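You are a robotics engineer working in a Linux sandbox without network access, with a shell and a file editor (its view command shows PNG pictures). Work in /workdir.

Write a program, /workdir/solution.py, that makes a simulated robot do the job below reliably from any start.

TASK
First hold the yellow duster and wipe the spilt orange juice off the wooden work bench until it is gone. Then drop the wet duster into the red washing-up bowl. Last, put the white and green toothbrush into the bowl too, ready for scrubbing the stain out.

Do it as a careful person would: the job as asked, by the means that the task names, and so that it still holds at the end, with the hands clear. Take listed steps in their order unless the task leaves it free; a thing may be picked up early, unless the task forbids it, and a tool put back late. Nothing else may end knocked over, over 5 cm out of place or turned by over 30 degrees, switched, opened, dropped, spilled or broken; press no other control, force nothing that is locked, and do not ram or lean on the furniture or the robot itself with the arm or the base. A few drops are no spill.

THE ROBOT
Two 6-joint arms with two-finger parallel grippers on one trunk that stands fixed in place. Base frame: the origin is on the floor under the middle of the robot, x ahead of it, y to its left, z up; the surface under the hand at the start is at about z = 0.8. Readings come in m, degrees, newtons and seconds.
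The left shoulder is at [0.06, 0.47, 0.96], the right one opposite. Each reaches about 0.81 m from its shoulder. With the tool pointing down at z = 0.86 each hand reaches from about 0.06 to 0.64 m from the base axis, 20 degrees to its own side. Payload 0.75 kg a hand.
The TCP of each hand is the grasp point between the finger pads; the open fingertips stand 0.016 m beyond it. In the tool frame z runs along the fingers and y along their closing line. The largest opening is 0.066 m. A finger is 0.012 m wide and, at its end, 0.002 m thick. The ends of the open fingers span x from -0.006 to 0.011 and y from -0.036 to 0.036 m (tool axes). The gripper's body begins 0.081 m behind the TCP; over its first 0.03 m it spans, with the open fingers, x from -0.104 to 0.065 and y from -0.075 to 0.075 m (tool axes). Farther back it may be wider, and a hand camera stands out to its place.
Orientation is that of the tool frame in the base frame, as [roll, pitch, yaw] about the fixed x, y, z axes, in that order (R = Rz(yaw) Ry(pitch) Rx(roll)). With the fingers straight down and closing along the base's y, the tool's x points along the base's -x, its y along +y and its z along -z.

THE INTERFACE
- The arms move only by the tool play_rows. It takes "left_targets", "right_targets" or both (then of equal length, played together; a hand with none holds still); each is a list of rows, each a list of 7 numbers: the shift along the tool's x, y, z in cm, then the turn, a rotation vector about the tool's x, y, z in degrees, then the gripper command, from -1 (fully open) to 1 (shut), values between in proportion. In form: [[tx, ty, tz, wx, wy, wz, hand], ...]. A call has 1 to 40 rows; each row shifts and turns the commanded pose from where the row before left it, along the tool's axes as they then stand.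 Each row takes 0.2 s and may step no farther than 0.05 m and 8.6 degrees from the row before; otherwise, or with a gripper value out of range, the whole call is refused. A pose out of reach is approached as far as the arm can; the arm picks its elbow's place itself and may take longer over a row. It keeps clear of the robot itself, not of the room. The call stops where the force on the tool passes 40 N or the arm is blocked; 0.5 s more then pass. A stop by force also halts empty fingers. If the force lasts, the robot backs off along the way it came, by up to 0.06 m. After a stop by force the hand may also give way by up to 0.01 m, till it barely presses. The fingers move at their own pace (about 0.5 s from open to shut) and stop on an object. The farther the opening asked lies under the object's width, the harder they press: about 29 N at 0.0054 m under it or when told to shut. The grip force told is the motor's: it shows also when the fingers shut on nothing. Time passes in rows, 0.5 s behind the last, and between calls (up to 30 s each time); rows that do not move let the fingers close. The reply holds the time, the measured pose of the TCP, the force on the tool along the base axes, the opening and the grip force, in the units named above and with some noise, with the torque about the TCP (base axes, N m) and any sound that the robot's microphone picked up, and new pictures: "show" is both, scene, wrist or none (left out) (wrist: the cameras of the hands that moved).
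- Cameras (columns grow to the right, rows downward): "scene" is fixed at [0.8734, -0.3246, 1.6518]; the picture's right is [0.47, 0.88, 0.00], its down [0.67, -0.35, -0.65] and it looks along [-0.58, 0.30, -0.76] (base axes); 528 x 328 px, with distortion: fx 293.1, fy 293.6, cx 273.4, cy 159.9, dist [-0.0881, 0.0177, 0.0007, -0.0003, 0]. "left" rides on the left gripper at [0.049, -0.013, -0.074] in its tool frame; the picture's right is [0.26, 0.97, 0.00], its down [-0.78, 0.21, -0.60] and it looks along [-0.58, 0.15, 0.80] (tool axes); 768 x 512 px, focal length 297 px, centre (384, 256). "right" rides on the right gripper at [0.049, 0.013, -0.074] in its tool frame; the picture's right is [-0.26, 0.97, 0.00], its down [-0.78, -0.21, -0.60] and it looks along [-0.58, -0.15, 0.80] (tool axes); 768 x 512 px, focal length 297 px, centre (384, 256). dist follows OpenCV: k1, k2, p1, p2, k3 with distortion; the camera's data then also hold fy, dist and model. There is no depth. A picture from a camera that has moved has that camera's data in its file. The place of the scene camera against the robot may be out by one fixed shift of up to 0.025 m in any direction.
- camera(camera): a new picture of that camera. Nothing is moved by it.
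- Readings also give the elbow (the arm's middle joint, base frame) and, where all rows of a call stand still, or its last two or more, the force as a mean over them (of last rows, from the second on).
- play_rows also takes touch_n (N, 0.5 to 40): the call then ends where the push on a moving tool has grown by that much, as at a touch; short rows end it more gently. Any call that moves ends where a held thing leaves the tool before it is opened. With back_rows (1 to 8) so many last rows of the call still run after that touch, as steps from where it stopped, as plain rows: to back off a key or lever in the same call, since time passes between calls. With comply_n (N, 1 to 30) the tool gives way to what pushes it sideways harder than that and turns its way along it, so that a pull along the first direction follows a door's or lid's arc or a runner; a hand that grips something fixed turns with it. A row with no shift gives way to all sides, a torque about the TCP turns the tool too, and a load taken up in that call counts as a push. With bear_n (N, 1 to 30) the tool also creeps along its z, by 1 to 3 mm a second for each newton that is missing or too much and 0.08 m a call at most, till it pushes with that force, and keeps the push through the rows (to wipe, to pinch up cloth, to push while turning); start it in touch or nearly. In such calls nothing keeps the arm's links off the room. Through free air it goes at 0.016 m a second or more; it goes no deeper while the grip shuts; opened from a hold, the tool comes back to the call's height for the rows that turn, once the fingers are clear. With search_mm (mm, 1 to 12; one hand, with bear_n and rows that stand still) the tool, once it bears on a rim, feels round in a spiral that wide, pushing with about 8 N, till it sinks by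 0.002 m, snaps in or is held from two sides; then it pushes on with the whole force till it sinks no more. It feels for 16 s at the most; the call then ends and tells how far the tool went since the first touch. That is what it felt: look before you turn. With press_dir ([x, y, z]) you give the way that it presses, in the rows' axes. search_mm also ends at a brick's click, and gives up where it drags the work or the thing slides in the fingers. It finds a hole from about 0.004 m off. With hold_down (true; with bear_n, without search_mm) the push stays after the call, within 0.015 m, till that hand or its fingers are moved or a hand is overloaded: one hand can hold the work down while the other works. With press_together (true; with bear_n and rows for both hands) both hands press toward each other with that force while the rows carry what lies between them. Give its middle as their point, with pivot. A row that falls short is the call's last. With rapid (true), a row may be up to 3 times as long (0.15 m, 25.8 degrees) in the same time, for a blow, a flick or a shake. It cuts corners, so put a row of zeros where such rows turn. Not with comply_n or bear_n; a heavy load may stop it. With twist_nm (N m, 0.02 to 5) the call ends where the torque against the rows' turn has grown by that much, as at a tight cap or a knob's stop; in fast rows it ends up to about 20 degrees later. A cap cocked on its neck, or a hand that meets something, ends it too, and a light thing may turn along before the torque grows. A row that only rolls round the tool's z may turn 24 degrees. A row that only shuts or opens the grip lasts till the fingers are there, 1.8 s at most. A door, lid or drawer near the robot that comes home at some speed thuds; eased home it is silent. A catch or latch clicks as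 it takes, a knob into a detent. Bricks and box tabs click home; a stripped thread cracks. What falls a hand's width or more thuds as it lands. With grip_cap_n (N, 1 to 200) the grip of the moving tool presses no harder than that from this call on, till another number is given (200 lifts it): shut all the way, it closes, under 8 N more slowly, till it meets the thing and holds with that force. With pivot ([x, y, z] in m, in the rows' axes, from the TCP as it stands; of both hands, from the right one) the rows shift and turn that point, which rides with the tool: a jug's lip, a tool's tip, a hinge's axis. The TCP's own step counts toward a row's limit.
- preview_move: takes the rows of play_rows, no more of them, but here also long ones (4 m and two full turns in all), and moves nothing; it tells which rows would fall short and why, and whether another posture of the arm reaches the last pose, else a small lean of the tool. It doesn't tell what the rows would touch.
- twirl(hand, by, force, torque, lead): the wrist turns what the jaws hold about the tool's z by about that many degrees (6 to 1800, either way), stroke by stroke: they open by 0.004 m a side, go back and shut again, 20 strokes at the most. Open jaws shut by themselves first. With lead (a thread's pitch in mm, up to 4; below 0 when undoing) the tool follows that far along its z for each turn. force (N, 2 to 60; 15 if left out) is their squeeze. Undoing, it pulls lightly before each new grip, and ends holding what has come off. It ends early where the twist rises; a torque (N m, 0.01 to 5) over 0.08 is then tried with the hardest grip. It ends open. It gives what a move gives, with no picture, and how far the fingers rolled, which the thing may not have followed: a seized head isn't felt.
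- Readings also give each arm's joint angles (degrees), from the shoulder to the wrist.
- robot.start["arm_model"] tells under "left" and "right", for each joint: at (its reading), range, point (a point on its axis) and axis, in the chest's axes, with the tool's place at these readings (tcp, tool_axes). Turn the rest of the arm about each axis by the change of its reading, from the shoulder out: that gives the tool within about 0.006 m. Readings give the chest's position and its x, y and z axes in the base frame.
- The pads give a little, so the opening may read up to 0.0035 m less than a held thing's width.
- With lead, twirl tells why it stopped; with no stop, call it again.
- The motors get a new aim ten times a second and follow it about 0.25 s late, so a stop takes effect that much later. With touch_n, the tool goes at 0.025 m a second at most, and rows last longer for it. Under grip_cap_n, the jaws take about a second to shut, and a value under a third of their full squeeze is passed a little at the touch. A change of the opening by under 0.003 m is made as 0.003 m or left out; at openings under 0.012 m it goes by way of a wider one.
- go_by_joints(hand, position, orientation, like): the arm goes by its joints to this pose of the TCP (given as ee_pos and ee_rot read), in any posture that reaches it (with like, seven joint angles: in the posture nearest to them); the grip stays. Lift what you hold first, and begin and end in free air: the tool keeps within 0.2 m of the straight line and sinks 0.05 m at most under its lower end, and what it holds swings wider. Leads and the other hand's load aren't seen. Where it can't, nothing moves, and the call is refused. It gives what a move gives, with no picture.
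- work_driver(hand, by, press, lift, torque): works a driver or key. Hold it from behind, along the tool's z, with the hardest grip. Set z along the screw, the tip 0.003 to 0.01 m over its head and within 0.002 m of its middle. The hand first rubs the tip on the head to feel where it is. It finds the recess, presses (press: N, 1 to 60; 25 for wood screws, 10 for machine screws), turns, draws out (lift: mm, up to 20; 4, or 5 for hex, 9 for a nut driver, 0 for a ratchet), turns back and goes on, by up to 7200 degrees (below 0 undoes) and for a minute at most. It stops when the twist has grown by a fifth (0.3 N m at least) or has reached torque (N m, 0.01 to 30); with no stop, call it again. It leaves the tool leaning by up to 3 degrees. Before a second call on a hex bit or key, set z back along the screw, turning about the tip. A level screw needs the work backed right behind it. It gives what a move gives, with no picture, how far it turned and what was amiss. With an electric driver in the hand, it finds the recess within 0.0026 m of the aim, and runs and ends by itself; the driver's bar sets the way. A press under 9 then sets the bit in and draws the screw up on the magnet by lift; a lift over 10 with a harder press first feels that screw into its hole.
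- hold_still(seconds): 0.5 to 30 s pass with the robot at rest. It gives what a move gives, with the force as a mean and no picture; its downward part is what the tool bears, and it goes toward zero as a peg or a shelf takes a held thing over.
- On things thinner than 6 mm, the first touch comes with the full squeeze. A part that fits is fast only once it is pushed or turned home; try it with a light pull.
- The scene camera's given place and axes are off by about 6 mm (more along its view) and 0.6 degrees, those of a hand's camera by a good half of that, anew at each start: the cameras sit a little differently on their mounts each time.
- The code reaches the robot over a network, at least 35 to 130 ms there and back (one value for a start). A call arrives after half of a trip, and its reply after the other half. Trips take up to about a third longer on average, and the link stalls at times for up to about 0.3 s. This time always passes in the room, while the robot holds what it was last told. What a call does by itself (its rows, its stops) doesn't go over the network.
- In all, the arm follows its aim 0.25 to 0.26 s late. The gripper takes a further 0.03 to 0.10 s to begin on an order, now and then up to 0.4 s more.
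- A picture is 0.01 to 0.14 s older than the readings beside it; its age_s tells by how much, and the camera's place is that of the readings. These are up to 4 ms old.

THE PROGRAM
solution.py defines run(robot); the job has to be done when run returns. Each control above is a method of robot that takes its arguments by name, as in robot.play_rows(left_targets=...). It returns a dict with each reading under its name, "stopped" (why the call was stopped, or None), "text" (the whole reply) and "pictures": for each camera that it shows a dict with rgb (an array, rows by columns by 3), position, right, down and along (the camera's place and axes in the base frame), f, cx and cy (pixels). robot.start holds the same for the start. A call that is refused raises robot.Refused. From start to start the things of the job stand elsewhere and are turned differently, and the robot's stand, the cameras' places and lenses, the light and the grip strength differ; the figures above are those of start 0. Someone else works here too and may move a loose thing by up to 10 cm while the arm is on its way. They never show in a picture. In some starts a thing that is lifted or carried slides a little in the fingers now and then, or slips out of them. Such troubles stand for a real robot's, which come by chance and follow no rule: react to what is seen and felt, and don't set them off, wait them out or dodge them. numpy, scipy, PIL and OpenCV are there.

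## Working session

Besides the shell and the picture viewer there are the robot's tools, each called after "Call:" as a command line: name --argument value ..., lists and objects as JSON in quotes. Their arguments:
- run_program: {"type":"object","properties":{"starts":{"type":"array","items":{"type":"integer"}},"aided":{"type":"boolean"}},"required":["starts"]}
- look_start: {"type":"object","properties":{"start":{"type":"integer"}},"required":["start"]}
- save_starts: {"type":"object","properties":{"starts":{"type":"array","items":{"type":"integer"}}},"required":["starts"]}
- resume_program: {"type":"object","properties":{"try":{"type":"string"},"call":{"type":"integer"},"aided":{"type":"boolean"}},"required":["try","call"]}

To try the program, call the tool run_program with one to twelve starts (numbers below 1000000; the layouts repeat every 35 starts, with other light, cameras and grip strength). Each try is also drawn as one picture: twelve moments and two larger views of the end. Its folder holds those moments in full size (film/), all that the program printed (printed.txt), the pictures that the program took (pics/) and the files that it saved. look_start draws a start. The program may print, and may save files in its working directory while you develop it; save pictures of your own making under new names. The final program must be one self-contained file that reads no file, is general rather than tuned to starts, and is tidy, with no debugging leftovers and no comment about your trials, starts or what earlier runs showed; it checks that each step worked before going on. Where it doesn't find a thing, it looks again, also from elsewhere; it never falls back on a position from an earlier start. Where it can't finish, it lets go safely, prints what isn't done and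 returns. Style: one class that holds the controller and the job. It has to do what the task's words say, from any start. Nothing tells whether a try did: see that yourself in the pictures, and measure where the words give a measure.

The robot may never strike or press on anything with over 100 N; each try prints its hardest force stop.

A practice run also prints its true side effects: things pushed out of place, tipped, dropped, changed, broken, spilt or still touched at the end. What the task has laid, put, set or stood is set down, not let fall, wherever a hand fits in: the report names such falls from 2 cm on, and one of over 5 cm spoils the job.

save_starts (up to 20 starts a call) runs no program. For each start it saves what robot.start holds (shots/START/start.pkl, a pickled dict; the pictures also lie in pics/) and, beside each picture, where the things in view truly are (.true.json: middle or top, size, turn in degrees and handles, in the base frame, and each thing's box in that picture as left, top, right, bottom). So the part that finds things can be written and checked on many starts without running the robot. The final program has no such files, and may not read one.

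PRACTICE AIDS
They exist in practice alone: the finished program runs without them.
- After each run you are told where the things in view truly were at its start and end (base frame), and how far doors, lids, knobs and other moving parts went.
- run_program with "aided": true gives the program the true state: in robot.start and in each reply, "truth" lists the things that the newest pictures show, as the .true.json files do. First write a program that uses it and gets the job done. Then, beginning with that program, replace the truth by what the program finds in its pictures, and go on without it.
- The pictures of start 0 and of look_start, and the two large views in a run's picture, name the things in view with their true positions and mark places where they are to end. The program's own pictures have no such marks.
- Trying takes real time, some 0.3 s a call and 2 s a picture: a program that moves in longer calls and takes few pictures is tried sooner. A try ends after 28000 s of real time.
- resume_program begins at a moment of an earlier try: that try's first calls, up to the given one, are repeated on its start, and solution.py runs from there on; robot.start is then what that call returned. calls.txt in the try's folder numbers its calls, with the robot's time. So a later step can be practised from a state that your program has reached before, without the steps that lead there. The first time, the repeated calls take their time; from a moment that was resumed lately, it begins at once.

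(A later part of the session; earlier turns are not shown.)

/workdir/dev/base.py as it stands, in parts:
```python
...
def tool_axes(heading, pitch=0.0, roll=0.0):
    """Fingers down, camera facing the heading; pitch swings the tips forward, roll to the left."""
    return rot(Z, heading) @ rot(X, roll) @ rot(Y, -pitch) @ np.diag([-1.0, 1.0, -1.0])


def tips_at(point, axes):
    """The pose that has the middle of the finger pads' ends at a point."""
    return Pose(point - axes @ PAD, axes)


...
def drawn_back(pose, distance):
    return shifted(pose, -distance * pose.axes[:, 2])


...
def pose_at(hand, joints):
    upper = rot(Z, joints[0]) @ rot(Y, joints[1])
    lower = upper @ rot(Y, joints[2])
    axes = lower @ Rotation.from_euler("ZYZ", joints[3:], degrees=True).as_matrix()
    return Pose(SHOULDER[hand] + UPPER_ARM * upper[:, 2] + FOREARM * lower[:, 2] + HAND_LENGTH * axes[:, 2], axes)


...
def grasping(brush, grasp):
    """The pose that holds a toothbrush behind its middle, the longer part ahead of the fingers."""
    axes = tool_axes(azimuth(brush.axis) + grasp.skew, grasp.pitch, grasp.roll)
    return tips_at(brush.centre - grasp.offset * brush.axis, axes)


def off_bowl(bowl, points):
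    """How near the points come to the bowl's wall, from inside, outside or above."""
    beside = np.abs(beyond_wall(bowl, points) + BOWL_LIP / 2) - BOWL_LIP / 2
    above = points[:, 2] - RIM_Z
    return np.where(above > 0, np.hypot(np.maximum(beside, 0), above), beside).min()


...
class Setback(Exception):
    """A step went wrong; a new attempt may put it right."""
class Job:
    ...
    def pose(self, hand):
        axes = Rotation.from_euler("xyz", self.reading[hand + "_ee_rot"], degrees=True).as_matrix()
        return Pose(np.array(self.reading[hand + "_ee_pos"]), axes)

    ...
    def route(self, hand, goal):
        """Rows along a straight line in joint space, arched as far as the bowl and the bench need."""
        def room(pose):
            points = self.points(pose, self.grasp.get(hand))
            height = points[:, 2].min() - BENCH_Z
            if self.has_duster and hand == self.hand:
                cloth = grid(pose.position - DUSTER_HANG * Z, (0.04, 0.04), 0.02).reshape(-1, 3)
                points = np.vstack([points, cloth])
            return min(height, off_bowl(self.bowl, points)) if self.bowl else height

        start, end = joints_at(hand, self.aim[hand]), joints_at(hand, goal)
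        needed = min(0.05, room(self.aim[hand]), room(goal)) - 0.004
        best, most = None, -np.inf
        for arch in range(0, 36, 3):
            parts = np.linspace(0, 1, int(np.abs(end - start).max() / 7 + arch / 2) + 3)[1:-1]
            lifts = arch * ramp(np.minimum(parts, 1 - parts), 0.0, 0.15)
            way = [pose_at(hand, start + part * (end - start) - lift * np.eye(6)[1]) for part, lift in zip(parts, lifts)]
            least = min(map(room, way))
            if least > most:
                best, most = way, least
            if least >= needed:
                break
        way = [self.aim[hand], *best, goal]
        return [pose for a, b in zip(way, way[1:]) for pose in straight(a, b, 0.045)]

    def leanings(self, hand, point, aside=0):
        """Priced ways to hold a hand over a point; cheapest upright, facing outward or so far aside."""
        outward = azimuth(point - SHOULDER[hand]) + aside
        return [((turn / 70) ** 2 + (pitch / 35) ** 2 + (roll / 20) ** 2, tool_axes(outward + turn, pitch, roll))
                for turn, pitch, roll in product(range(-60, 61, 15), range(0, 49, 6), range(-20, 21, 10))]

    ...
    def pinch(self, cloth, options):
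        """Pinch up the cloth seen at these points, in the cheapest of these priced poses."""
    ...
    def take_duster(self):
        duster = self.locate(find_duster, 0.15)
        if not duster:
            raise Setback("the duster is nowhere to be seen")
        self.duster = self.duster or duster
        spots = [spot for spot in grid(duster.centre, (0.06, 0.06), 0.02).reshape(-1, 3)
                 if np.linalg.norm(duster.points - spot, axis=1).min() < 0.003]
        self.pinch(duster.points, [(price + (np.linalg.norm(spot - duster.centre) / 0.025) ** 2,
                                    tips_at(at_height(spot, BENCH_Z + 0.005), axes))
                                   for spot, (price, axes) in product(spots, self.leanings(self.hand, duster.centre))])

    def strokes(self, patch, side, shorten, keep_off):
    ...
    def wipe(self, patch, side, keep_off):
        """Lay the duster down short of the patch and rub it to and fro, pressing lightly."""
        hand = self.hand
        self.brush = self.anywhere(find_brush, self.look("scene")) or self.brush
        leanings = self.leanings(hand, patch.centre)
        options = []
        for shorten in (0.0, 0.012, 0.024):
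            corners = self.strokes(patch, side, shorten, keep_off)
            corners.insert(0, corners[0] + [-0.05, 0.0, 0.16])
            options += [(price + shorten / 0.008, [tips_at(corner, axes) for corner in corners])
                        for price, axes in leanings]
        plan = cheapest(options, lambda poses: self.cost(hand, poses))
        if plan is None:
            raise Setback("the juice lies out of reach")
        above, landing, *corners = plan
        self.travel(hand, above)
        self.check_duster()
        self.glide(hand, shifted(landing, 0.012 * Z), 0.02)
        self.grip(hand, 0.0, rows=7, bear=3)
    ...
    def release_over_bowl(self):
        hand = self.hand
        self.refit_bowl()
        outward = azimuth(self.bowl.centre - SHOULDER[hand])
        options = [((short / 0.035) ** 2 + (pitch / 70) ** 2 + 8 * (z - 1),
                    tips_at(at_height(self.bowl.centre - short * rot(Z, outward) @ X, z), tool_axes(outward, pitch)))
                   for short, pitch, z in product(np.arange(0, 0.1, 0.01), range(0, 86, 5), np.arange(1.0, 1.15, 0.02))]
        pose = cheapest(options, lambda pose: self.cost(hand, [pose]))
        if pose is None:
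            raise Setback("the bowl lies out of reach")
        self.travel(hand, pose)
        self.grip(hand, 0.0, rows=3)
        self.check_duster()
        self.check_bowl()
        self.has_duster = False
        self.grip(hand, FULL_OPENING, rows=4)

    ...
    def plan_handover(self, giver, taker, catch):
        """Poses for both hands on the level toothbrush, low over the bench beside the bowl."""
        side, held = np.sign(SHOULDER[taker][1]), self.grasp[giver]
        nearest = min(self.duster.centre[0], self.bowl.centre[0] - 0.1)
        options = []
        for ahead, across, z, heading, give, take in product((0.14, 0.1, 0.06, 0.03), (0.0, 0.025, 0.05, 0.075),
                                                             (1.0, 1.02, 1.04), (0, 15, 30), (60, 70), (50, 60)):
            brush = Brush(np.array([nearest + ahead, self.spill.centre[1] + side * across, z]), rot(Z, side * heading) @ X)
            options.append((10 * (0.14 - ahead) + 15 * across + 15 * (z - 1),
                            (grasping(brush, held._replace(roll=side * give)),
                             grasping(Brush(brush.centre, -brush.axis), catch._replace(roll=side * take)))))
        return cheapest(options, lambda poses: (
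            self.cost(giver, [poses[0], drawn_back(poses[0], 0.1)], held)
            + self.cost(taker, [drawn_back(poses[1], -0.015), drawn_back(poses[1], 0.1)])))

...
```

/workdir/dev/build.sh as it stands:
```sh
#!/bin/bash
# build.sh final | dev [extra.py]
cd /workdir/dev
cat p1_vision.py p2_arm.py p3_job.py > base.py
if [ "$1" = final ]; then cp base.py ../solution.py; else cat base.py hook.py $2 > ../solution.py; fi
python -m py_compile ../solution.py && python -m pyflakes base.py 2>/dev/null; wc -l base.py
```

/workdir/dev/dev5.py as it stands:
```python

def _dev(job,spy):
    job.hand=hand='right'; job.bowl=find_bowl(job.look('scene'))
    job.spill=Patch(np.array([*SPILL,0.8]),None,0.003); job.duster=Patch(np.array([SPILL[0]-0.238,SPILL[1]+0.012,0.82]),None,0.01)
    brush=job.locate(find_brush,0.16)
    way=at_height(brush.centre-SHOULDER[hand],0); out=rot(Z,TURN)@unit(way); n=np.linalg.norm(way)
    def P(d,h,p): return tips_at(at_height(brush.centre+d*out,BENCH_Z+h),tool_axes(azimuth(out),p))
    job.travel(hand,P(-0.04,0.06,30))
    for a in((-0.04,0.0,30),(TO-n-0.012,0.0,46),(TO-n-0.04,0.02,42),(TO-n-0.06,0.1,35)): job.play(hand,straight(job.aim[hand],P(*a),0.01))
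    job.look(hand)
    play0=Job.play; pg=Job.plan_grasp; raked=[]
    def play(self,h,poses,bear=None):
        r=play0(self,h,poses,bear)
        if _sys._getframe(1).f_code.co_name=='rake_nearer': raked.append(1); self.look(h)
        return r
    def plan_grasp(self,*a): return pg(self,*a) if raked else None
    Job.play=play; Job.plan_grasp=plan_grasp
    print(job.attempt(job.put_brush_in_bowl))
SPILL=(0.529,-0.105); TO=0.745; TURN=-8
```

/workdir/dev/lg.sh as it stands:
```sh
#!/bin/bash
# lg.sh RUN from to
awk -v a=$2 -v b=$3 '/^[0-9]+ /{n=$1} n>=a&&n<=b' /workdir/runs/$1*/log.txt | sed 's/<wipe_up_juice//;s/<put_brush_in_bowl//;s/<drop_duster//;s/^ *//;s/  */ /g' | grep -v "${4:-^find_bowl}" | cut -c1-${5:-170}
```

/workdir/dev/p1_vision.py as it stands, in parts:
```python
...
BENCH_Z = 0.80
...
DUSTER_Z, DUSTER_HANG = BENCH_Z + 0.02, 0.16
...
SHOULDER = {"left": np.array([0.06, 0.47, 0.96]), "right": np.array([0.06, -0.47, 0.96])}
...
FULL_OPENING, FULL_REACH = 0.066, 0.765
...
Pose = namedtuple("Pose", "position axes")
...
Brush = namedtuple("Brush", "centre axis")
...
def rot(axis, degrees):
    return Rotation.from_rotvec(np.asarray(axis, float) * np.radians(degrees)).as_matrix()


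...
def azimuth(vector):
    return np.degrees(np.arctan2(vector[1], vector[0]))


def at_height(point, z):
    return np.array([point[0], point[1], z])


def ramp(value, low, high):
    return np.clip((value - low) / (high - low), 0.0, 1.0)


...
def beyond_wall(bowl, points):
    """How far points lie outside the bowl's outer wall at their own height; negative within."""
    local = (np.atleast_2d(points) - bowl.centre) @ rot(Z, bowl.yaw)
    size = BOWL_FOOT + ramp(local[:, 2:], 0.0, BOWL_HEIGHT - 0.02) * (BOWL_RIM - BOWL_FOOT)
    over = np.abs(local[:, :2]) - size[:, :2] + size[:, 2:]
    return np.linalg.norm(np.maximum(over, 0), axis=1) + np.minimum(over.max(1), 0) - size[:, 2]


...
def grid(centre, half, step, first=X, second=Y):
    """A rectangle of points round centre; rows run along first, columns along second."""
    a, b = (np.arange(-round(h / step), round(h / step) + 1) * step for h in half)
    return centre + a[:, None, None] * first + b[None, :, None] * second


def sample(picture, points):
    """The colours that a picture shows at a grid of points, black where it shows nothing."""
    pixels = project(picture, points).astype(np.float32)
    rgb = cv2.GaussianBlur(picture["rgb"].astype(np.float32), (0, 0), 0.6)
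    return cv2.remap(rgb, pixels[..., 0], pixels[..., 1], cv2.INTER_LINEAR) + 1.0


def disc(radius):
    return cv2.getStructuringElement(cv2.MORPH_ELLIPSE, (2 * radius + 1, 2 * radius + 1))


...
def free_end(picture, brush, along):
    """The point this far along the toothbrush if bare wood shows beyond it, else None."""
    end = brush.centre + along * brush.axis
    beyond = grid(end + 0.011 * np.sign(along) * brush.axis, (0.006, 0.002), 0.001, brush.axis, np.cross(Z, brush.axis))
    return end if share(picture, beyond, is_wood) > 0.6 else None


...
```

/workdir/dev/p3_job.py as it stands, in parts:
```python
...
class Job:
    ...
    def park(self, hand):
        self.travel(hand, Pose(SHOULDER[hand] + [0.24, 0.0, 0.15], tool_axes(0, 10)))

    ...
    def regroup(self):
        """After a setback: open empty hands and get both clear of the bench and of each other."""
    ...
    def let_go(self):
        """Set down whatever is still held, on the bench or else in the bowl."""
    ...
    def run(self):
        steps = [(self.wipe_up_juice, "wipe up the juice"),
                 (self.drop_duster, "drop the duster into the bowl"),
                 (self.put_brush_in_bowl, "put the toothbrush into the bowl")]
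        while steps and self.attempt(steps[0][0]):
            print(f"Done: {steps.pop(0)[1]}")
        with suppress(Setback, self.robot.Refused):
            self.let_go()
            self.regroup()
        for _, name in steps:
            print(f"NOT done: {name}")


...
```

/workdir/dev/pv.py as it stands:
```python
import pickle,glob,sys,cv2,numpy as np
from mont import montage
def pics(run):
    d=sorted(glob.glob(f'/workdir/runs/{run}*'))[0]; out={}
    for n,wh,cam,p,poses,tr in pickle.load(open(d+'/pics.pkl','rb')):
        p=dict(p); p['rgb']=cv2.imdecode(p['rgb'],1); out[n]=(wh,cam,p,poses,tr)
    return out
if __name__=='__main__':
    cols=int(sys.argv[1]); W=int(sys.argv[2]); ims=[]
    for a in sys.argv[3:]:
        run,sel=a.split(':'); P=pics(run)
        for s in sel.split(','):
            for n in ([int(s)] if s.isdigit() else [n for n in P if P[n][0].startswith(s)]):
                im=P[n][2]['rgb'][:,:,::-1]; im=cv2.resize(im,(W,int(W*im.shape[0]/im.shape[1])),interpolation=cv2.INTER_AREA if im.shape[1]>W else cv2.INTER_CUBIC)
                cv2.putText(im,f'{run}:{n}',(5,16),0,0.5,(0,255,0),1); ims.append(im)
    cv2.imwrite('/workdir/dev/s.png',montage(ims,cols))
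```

View /workdir/dev/s.png

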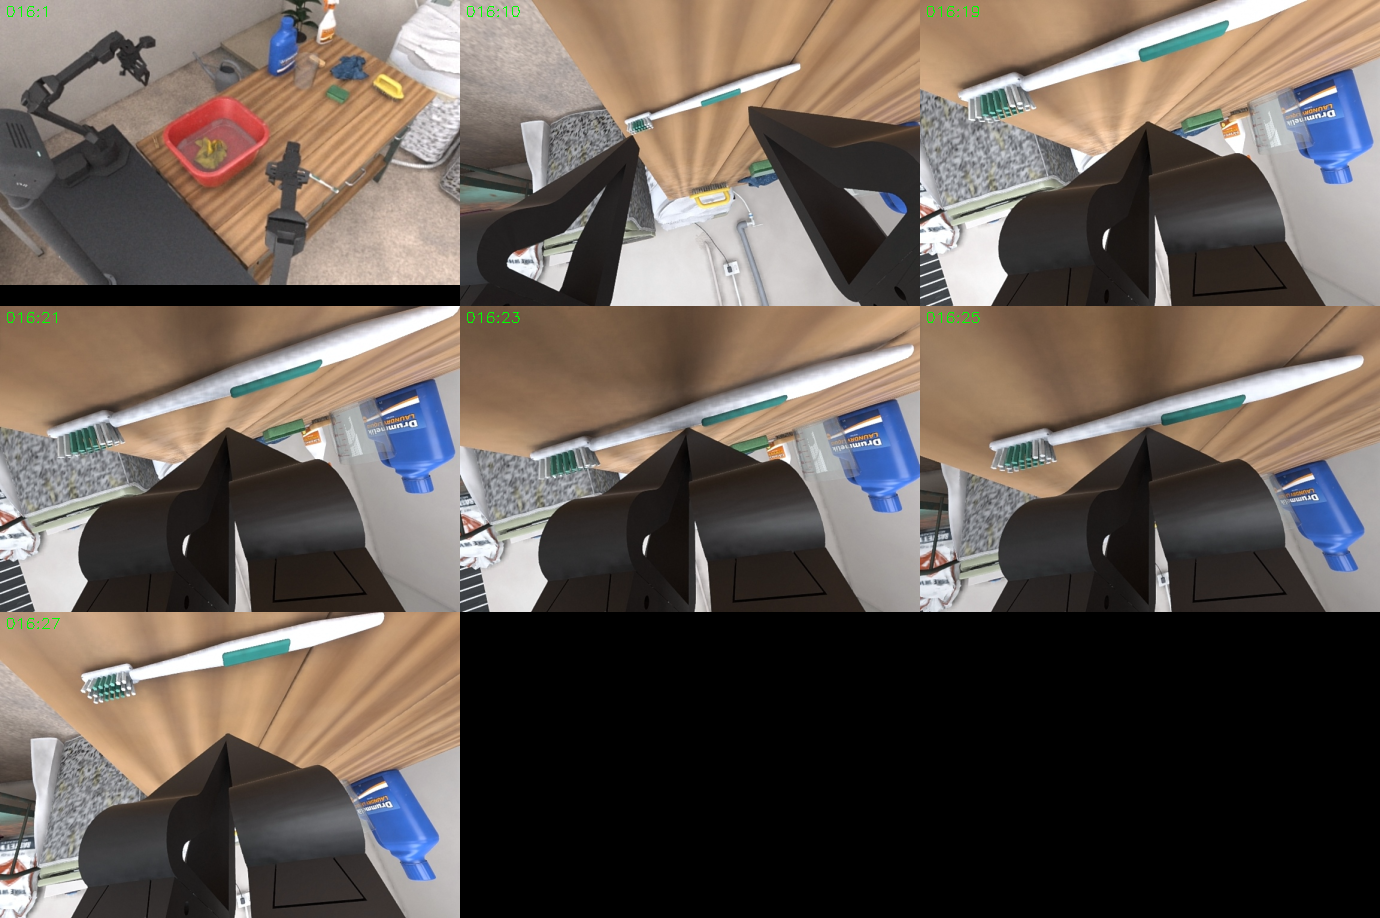

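```bash
cd /workdir/dev; ./lg.sh 016 57 76 "^find_bowl\|^cheapest -> Pose" 130; python pv.py 3 560 016:retrace
```

```text
57 grip<draw_nearer<take_brush R1 t173.3 [419,-131,865] F[10,13,-5] w65.8 q[52,23,103,-38,38,52]
58 overviews<locate<take_brush scene toothbrush=[0.5,-0.105,0.808],-159.0
find_brush -> Brush([ 0.513 -0.099 0.806],20)
59 travel<view<sightings R9 t176.9 [456,-145,952] F[-18,-14,-5] w65.8 q[40,28,70,-1,75,0]
60 view<sightings<confirm right
find_brush -> Brush([ 0.499 -0.113 0.806],25)
cheapest -> (Brush([ 0.499 -0.113 0.806],25),(0.03, 15, 0, 0))
61 travel<pick<take_brush R4 t178.8 [451,-138,893] F[16,14,-1] w65.8 q[42,27,85,-6,55,20]
62 retrace<pick<take_brush right
trace_brush -> (Brush([ 0.499 -0.111 0.806],25),0.174)
share -> 0.538
share -> 1
63 glide<pick<take_brush R2 t179.8 [459,-130,862] F[-7,-6,2] w44.0 q[42,31,85,-6,50,21]
64 retrace<pick<take_brush right toothbrush=[0.473,-0.11,0.808],-159.0
trace_brush -> (Brush([ 0.488 -0.111 0.806],25),0.159)
share -> 0
share -> 1
65 glide<settle<pick R1 t180.7 [462,-127,848] F[-13,-12,2] w44.0 q[42,33,84,-7,49,21]
66 glide<nudge<pick R2 t181.6 [469,-120,830] F[-14,-13,3] w44.0 q[42,37,82,-7,48,22]
67 touch_down<pick<take_brush R5b t183.2 [472,-117,819] F[-3,-5,3] w44.0 q[42,38,82,-7,46,22]
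68 touch_down<pick<take_brush R5b t184.8 [472,-116,816] F[-6,-6,10] w44.2 q[42,38,82,-7,45,22]
69 glide<nudge<touch_down R1 t185.5 [473,-116,816] F[-8,-7,14] w44.2 q[42,38,82,-7,45,22]
70 retrace<pick<take_brush right toothbrush=[0.435,-0.117,0.808],-159.0
trace_brush -> (Brush([ 0.469 -0.108 0.806],25),0.107)
share -> 0
share -> 1
#### Setback: the toothbrush is no longer where it was seen
71 grip<regroup<_dev L1 t186.4 [300,471,1110] F[0,0,0] w66.1 q[-1,-28,108,1,90,-1]
72 travel<park<regroup L2 t187.3 [300,470,1110] F[2,1,0] w66.1 q[0,-28,108,0,90,0]
73 grip<regroup<_dev R1 t188.3 [469,-107,817] F[-3,3,12] w65.2 q[43,38,82,-7,45,22]
74 glide<back_off<regroup R6 t190.0 [432,-137,943] F[-2,-3,-7] w66.1 q[44,22,83,-6,63,22]
75 refit_bowl<_dev scene
cheapest -> None
76 overviews<locate<take_brush scene
find_brush -> None
```

View /workdir/dev/s.png

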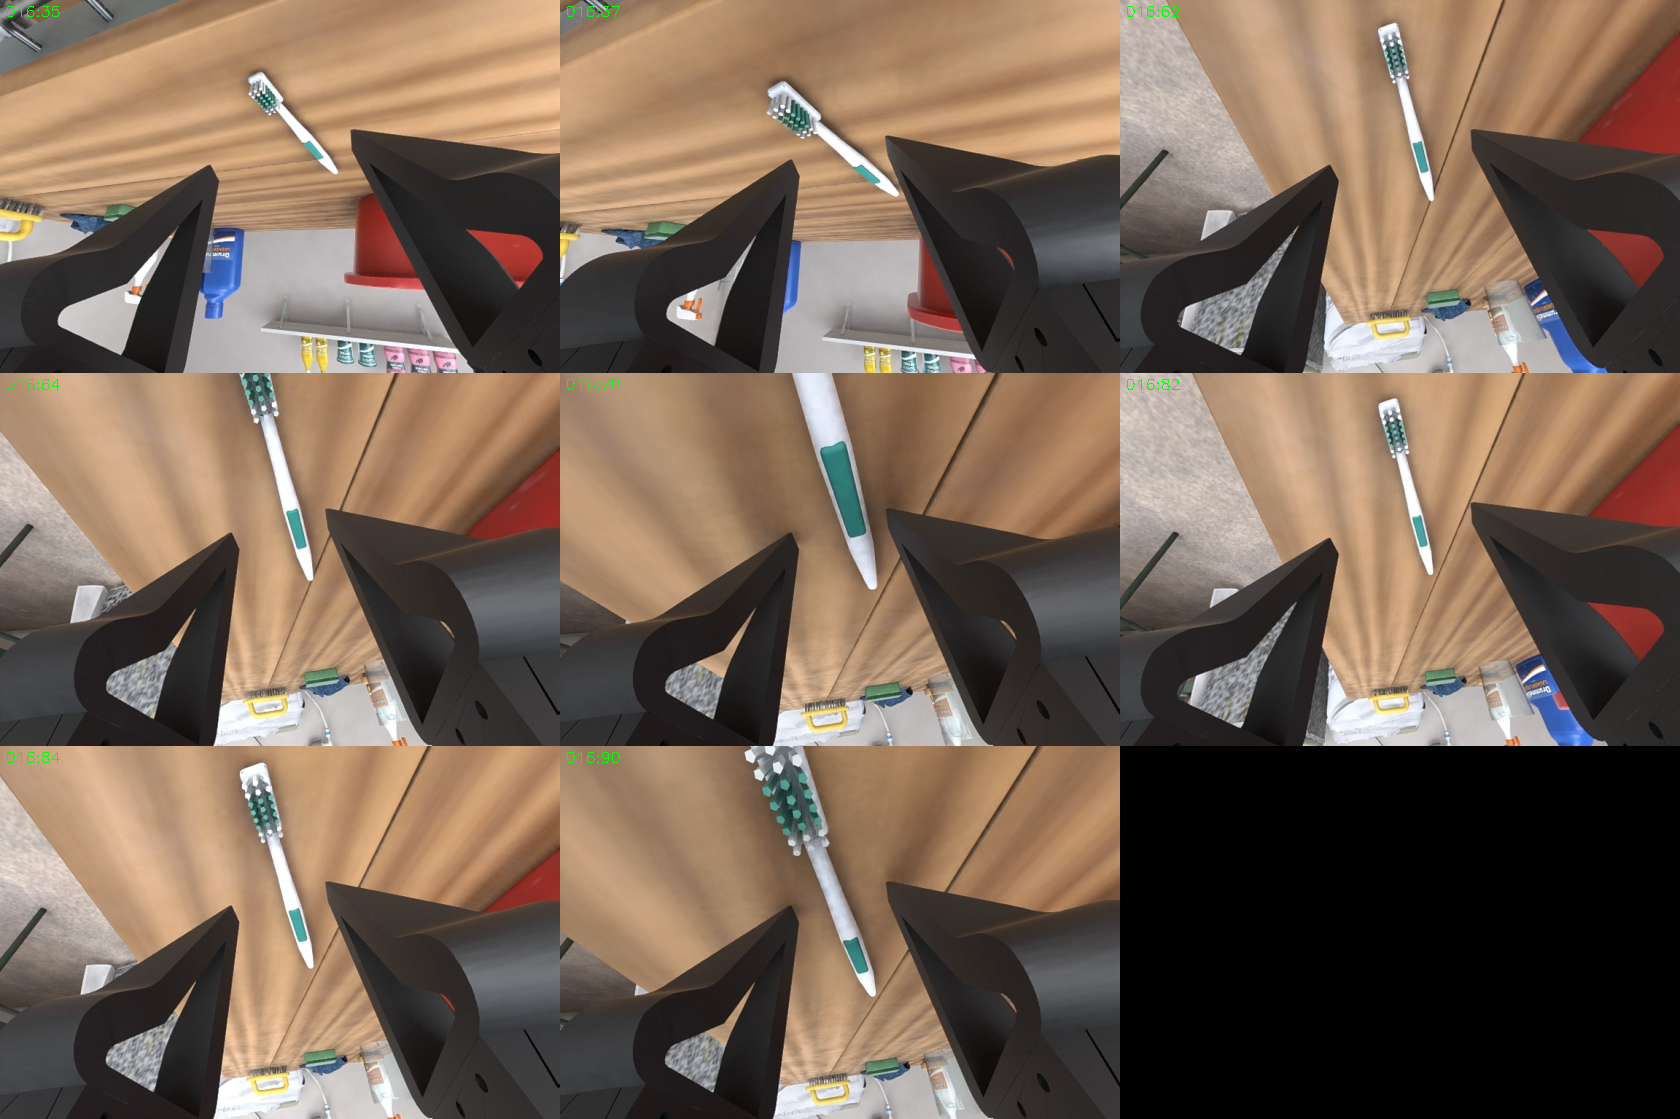

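```bash
cd /workdir; sed -i 's/^SPILL=.*/SPILL=(0.579,-0.155); TO=0.75; TURN=16/' dev/dev5.py; dev/build.sh dev dev5.py; sed -n 63,66p runs/012_start102/calls.txt
```

```text
1157 base.py
63 106.5 s camera
64 109.0 s play_rows
65 109.1 s camera
66 109.2 s camera
```

Call:
resume_program --try "012_start102" --call 64 --aided true

```text
start 102: the program ran to its end; ended at 207 s after 66 calls; force stops 1, the hardest at 40 N; side effects: none; picture: runs/017_start102/film.png
truly, at the start (base frame, m): yellow duster middle [0.341, -0.143, 0.814], its own corners [[0.444, -0.111, 0.802], [0.418, -0.18, 0.81], [0.226, -0.209, 0.788], [0.326, -0.047, 0.801]], 32% lying open; washing up bowl middle [0.511, 0.107, 0.875], turned -179.0 degrees; old toothbrush middle [0.661, -0.231, 0.808], turned -97.0 degrees; clothes peg middle [0.32, 0.36, 0.805], turned -111.0 degrees; clothes peg middle [0.39, 0.356, 0.805], turned -103.0 degrees
truly, at the end (base frame, m): yellow duster middle [0.484, 0.094, 0.824], its own corners [[0.512, 0.082, 0.805], [0.475, 0.079, 0.809], [0.443, -0.007, 0.805], [0.471, 0.174, 0.806]], 24% lying open; washing up bowl middle [0.511, 0.107, 0.875], turned -179.0 degrees; old toothbrush middle [0.493, 0.082, 0.851], turned -6.0 degrees; clothes peg middle [0.46, 0.352, 0.805], turned -75.0 degrees
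truly, parts that move: left bench drawer slides from 0 (shut) to 320 (open) mm: 0 at the start, 0 to 0 on the way, 0 at the end; middle bench drawer slides from 0 (shut) to 320 (open) mm: 0 at the start, 0 to 0 on the way, 0 at the end
[66 t206.5] True
```

```bash
cd /workdir/dev; ./lg.sh 017 5 34 "^find_bowl\|^share\|^cheapest -> Pose" 130; python pv.py 4 420 017:_dev 017:rake
```

```text
5 travel<_dev R6 t113.9 [622,-276,876] F[6,1,6] w65.9 q[16,36,77,16,39,-31]
6 _dev R7 t116.0 [624,-276,818] F[3,-1,13] w65.9 q[15,42,80,20,32,-36]
7 _dev R15 t117.9 [660,-255,818] F[-6,0,-2] w65.9 q[16,48,70,23,31,-36] STOP=stopped in row 7 (right hand): the force on the tool 
8 _dev R8 t120.0 [711,-209,836] F[-30,-10,2] w65.9 q[18,58,49,21,34,-32]
9 _dev R9 t122.5 [692,-219,886] F[-5,-2,-10] w65.9 q[19,54,42,13,53,-23]
10 _dev right toothbrush=[0.677,-0.214,0.808],-72.0
11 refit_bowl<_dev scene
cheapest -> None
12 overviews<locate<take_brush scene
find_brush -> Brush([ 0.672 -0.223 0.806],109)
13 travel<view<sightings R6 t126.0 [583,-259,920] F[24,9,-2] w65.9 q[22,33,70,0,60,0]
14 view<sightings<confirm right
find_brush -> Brush([ 0.675 -0.242 0.806],106)
15 travel<rake_nearer<take_brush R8 t128.7 [662,-233,872] F[6,2,6] w0.0 q[23,40,78,-17,17,20]
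16 rake_nearer<take_brush R9 t131.2 [708,-279,855] F[-18,-5,5] w0.0 q[16,46,75,0,6,-1]
17 rake_nearer<take_brush right
18 rake_nearer<take_brush R4 t132.7 [709,-278,827] F[-19,-7,7] w0.0 q[16,49,75,0,2,0]
19 rake_nearer<take_brush right
20 rake_nearer<take_brush R3 t134.1 [703,-274,823] F[-6,-5,5] w0.0 q[17,49,73,-9,8,10]
21 rake_nearer<take_brush right toothbrush=[0.673,-0.21,0.808],-72.0
22 rake_nearer<take_brush R13 t137.4 [633,-207,824] F[-5,-7,4] w0.0 q[27,45,72,-13,30,19]
23 rake_nearer<take_brush right toothbrush=[0.6,-0.144,0.808],-71.0
24 rake_nearer<take_brush R12 t140.5 [620,-202,877] F[-2,-2,-10] w0.0 q[28,40,69,-10,41,16]
25 rake_nearer<take_brush right toothbrush=[0.591,-0.141,0.808],-72.0
26 grip<rake_nearer<take_brush R1 t142.2 [621,-202,878] F[8,4,2] w65.9 q[28,40,69,-10,41,16]
27 overviews<locate<take_brush scene
find_brush -> Brush([ 0.586 -0.148 0.806],110)
28 travel<view<sightings R5 t144.7 [517,-195,930] F[19,12,-1] w65.9 q[31,30,73,-1,66,0]
29 view<sightings<confirm right
find_brush -> Brush([ 0.592 -0.169 0.806],107)
cheapest -> (Brush([ 0.592 -0.169 0.806],107),(0.03, 20, -10, -8))
30 travel<pick<take_brush R14 t148.6 [587,-231,906] F[-20,-7,-1] w65.9 q[18,40,62,19,66,-88]
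31 retrace<pick<take_brush right
trace_brush -> (Brush([ 0.593 -0.139 0.806],108),0.181)
32 glide<pick<take_brush R3 t149.9 [594,-188,859] F[-24,-12,1] w44.0 q[22,48,56,19,63,-86]
33 retrace<pick<take_brush right
trace_brush -> (Brush([ 0.593 -0.136 0.806],107),0.187)
34 glide<settle<pick R1 t150.8 [599,-183,849] F[-25,-12,0] w44.0 q[23,50,53,19,63,-86]
```

View /workdir/dev/s.png

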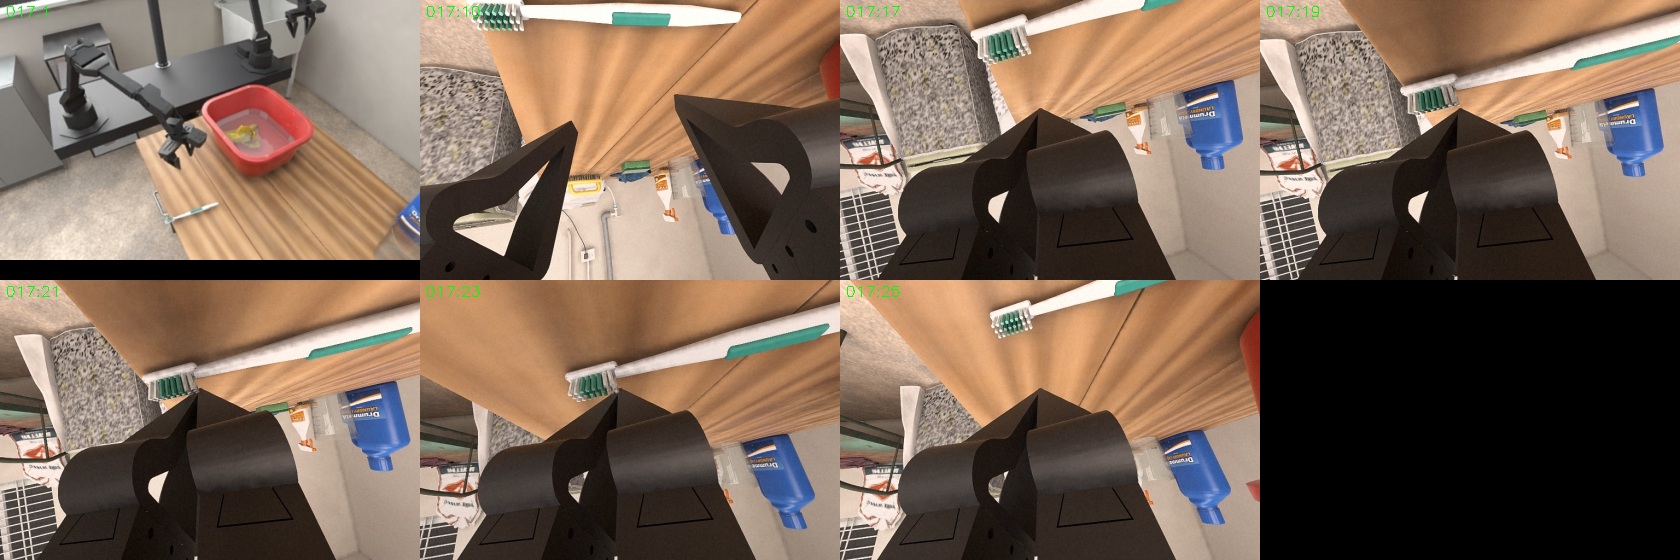

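```bash
cd /workdir; python - <<'E'
p='dev/p3_job.py'; s=open(p).read()
s=s.replace('''            self.let_go()
            self.regroup()
''','''            self.let_go()
            self.regroup()
            for hand in SHOULDER:
                self.park(hand)
''')
open(p,'w').write(s)
E
dev/build.sh final; awk 'length>115{print FILENAME": "FNR": "length": "$0}' dev/p1_vision.py dev/p2_arm.py dev/p3_job.py
```

```text
1159 base.py
dev/p1_vision.py: 329: 120:     beyond = grid(end + 0.011 * np.sign(along) * brush.axis, (0.006, 0.002), 0.001, brush.axis, np.cross(Z, brush.axis))
dev/p3_job.py: 161: 121:             way = [pose_at(hand, start + part * (end - start) - lift * np.eye(6)[1]) for part, lift in zip(parts, lifts)]
dev/p3_job.py: 192: 116:         for turn, radius, pitch in ((-20, 0.42, 15), (-30, 0.5, 30), (0, 0.52, 35), (-10, 0.33, 0), (25, 0.42, 15)):
dev/p3_job.py: 322: 119:                                    for spot, (price, axes) in product(spots, self.leanings(self.hand, duster.centre))])
dev/p3_job.py: 408: 117:                     tips_at(at_height(self.bowl.centre - short * rot(Z, outward) @ X, z), tool_axes(outward, pitch)))
dev/p3_job.py: 409: 120:                    for short, pitch, z in product(np.arange(0, 0.1, 0.01), range(0, 86, 5), np.arange(1.0, 1.15, 0.02))]
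dev/p3_job.py: 426: 117:                 across = azimuth([np.diff(beyond_wall(self.bowl, [spot, spot + 0.01 * axis]))[0] for axis in (X, Y)])
dev/p3_job.py: 499: 119:                    for point, heading, roll in product(grid(spot, (0.04, 0.04), 0.02).reshape(-1, 3), headings, rolls)]
dev/p3_job.py: 535: 117:         above, *sweep = (tips_at(at_height(behind + back * inward, BENCH_Z + height), tool_axes(azimuth(way), pitch))
dev/p3_job.py: 538: 117:         if np.linalg.norm(way) > FULL_REACH or min(off_bowl(self.bowl, self.points(pose)) for pose in sweep) < 0.015:
dev/p3_job.py: 572: 123:             brush = Brush(np.array([nearest + ahead, self.spill.centre[1] + side * across, z]), rot(Z, side * heading) @ X)
dev/p3_job.py: 593: 124:             goal = drawn_back(Pose(here.position + turn @ (meeting.position - offer.position), turn @ meeting.axes), -depth)
```

```bash
cd /workdir; python - <<'E'
def rep(p,pairs):
    s=open(p).read()
    for a,b in pairs:
        assert s.count(a)==1,a
        s=s.replace(a,b)
    open(p,'w').write(s)
rep('dev/p1_vision.py',[('''    end = brush.centre + along * brush.axis
    beyond = grid(end + 0.011 * np.sign(along) * brush.axis, (0.006, 0.002), 0.001, brush.axis, np.cross(Z, brush.axis))
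''','''    end, across = brush.centre + along * brush.axis, np.cross(Z, brush.axis)
    beyond = grid(end + 0.011 * np.sign(along) * brush.axis, (0.006, 0.002), 0.001, brush.axis, across)
'''),('''def disc(radius):''','''def spots_round(centre, half, step=0.02):
    return grid(centre, (half, half), step).reshape(-1, 3)


def disc(radius):''')])
s=open('dev/p1_vision.py').read()
blk='''def spots_round(centre, half, step=0.02):
    return grid(centre, (half, half), step).reshape(-1, 3)


'''
s=s.replace(blk,'').replace('def sample(picture, points):','''def spots_round(centre, half):
    """A list of level points, 2 cm apart, that fill a square."""
    return grid(centre, (half, half), 0.02).reshape(-1, 3)


def sample(picture, points):''')
open('dev/p1_vision.py','w').write(s)
rep('dev/p3_job.py',[
('''                cloth = grid(pose.position - DUSTER_HANG * Z, (0.04, 0.04), 0.02).reshape(-1, 3)
                points = np.vstack([points, cloth])
''','''                points = np.vstack([points, spots_round(pose.position - DUSTER_HANG * Z, 0.04)])
'''),
('''            parts = np.linspace(0, 1, int(np.abs(end - start).max() / 7 + arch / 2) + 3)[1:-1]
            lifts = arch * ramp(np.minimum(parts, 1 - parts), 0.0, 0.15)
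            way = [pose_at(hand, start + part * (end - start) - lift * np.eye(6)[1]) for part, lift in zip(parts, lifts)]
''','''            parts = np.linspace(0, 1, int(np.abs(end - start).max() / 7 + arch / 2) + 3)[1:-1]
            postures = start + np.outer(parts, end - start)
            postures[:, 1] -= arch * ramp(np.minimum(parts, 1 - parts), 0.0, 0.15)
            way = [pose_at(hand, joints) for joints in postures]
'''),
('''        for turn, radius, pitch in ((-20, 0.42, 15), (-30, 0.5, 30), (0, 0.52, 35), (-10, 0.33, 0), (25, 0.42, 15)):
''','''        lookouts = (-20, 0.42, 15), (-30, 0.5, 30), (0, 0.52, 35), (-10, 0.33, 0), (25, 0.42, 15)
        for turn, radius, pitch in lookouts:
'''),
('''        spots = [spot for spot in grid(duster.centre, (0.06, 0.06), 0.02).reshape(-1, 3)
                 if np.linalg.norm(duster.points - spot, axis=1).min() < 0.003]
        self.pinch(duster.points, [(price + (np.linalg.norm(spot - duster.centre) / 0.025) ** 2,
                                    tips_at(at_height(spot, BENCH_Z + 0.005), axes))
                                   for spot, (price, axes) in product(spots, self.leanings(self.hand, duster.centre))])
''','''        spots = [spot for spot in spots_round(duster.centre, 0.06)
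                 if np.linalg.norm(duster.points - spot, axis=1).min() < 0.003]
        options = [(price + (np.linalg.norm(spot - duster.centre) / 0.025) ** 2,
                    tips_at(at_height(spot, BENCH_Z + 0.005), axes))
                   for spot, (price, axes) in product(spots, self.leanings(self.hand, duster.centre))]
        self.pinch(duster.points, options)
'''),
('''        options = [((short / 0.035) ** 2 + (pitch / 70) ** 2 + 8 * (z - 1),
                    tips_at(at_height(self.bowl.centre - short * rot(Z, outward) @ X, z), tool_axes(outward, pitch)))
                   for short, pitch, z in product(np.arange(0, 0.1, 0.01), range(0, 86, 5), np.arange(1.0, 1.15, 0.02))]
''','''        options = []
        for short, pitch, z in product(np.arange(0, 0.1, 0.01), range(0, 86, 5), np.arange(1.0, 1.15, 0.02)):
            point = at_height(self.bowl.centre - short * rot(Z, outward) @ X, z)
            options.append(((short / 0.035) ** 2 + (pitch / 70) ** 2 + 8 * (z - 1),
                            tips_at(point, tool_axes(outward, pitch))))
'''),
('''                across = azimuth([np.diff(beyond_wall(self.bowl, [spot, spot + 0.01 * axis]))[0] for axis in (X, Y)])
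''','''                across = azimuth(beyond_wall(self.bowl, spot + 0.01 * np.array([X, Y])) - beyond_wall(self.bowl, spot))
'''),
('''                   for point, heading, roll in product(grid(spot, (0.04, 0.04), 0.02).reshape(-1, 3), headings, rolls)]
''','''                   for point, heading, roll in product(spots_round(spot, 0.04), headings, rolls)]
'''),
('''        above, *sweep = (tips_at(at_height(behind + back * inward, BENCH_Z + height), tool_axes(azimuth(way), pitch))
                         for back, height, pitch in ((0.07, 0.05, 45), (0.0, 0.04, 54), (0.0, 0.012, 54),
                                                     (0.02, 0.0, 48), (0.12, 0.0, 32), (0.12, 0.09, 32)))
        if np.linalg.norm(way) > FULL_REACH or min(off_bowl(self.bowl, self.points(pose)) for pose in sweep) < 0.015:
            raise Setback("the toothbrush lies out of reach")
''','''        above, *sweep = (
            tips_at(at_height(behind + back * inward, BENCH_Z + height), tool_axes(azimuth(way), pitch))
            for back, height, pitch in ((0.07, 0.05, 45), (0.0, 0.04, 54), (0.0, 0.012, 54),
                                        (0.02, 0.0, 48), (0.12, 0.0, 32), (0.12, 0.09, 32)))
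        room = min(off_bowl(self.bowl, self.points(pose)) for pose in sweep)
        if np.linalg.norm(way) > FULL_REACH or room < 0.015:
            raise Setback("the toothbrush lies out of reach")
'''),
('''            brush = Brush(np.array([nearest + ahead, self.spill.centre[1] + side * across, z]), rot(Z, side * heading) @ X)
''','''            centre = np.array([nearest + ahead, self.spill.centre[1] + side * across, z])
            axis = rot(Z, side * heading) @ X
'''),
('''                            (grasping(brush, held._replace(roll=side * give)),
                             grasping(Brush(brush.centre, -brush.axis), catch._replace(roll=side * take)))))
''','''                            (grasping(Brush(centre, axis), held._replace(roll=side * give)),
                             grasping(Brush(centre, -axis), catch._replace(roll=side * take)))))
'''),
('''            goal = drawn_back(Pose(here.position + turn @ (meeting.position - offer.position), turn @ meeting.axes), -depth)
''','''            goal = Pose(here.position + turn @ (meeting.position - offer.position), turn @ meeting.axes)
            goal = drawn_back(goal, -depth)
'''),
])
rep('dev/p3_job.py',[('''                across = azimuth(beyond_wall(self.bowl, spot + 0.01 * np.array([X, Y])) - beyond_wall(self.bowl, spot))
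''','''                here, *beside = beyond_wall(self.bowl, [spot, spot + 0.01 * X, spot + 0.01 * Y])
                across = azimuth(beside - here)
''')])
E
dev/build.sh final; awk 'length>115{print FILENAME": "FNR": "length": "$0}' dev/base.py; python -c "
import numpy as np
here,*beside=np.array([1.,2,4]); print(beside-here)"; cd dev; cp base.py /tmp/base_new.py; time python mock.py 0 3 6 9 11 19 25 28 32
```

```text
1173 base.py
[1. 3.]
0 t142 cpu3 0.03lay b43 w26 hh0.028 cl0.054 1.22 1.11 1.07 []
3 t136 cpu4 0.023put_b b33 w12 hh0.029 cl0.021 1.19 1.11 1.06 []
6 t166 cpu3 0.029lay b34 w15 hh0.028 cl0.030 1.21 1.11 1.09 []
9 t133 cpu4 0.026lay b33 w12 hh0.029 cl0.040 1.21 1.11 1.05 []
11 t161 cpu4 0.026lay b31 w24 hh0.029 cl0.048 1.29 1.11 1.05 []
19 t133 cpu3 0.026lay b30 w21 hh0.028 cl0.041 1.21 1.11 1.04 []
25 t132 cpu2 0.033lay b45 w28 hh9.000 cl0.039 1.25 0.00 1.23 []
28 t142 cpu2 0.029lay b30 w24 hh0.028 cl0.043 1.21 1.11 1.05 []
32 t145 cpu2 0.023put_b b43 w23 hh0.029 cl0.047 1.23 1.11 1.04 []
real	0m27.439s
user	0m26.839s
sys	0m0.191s
```

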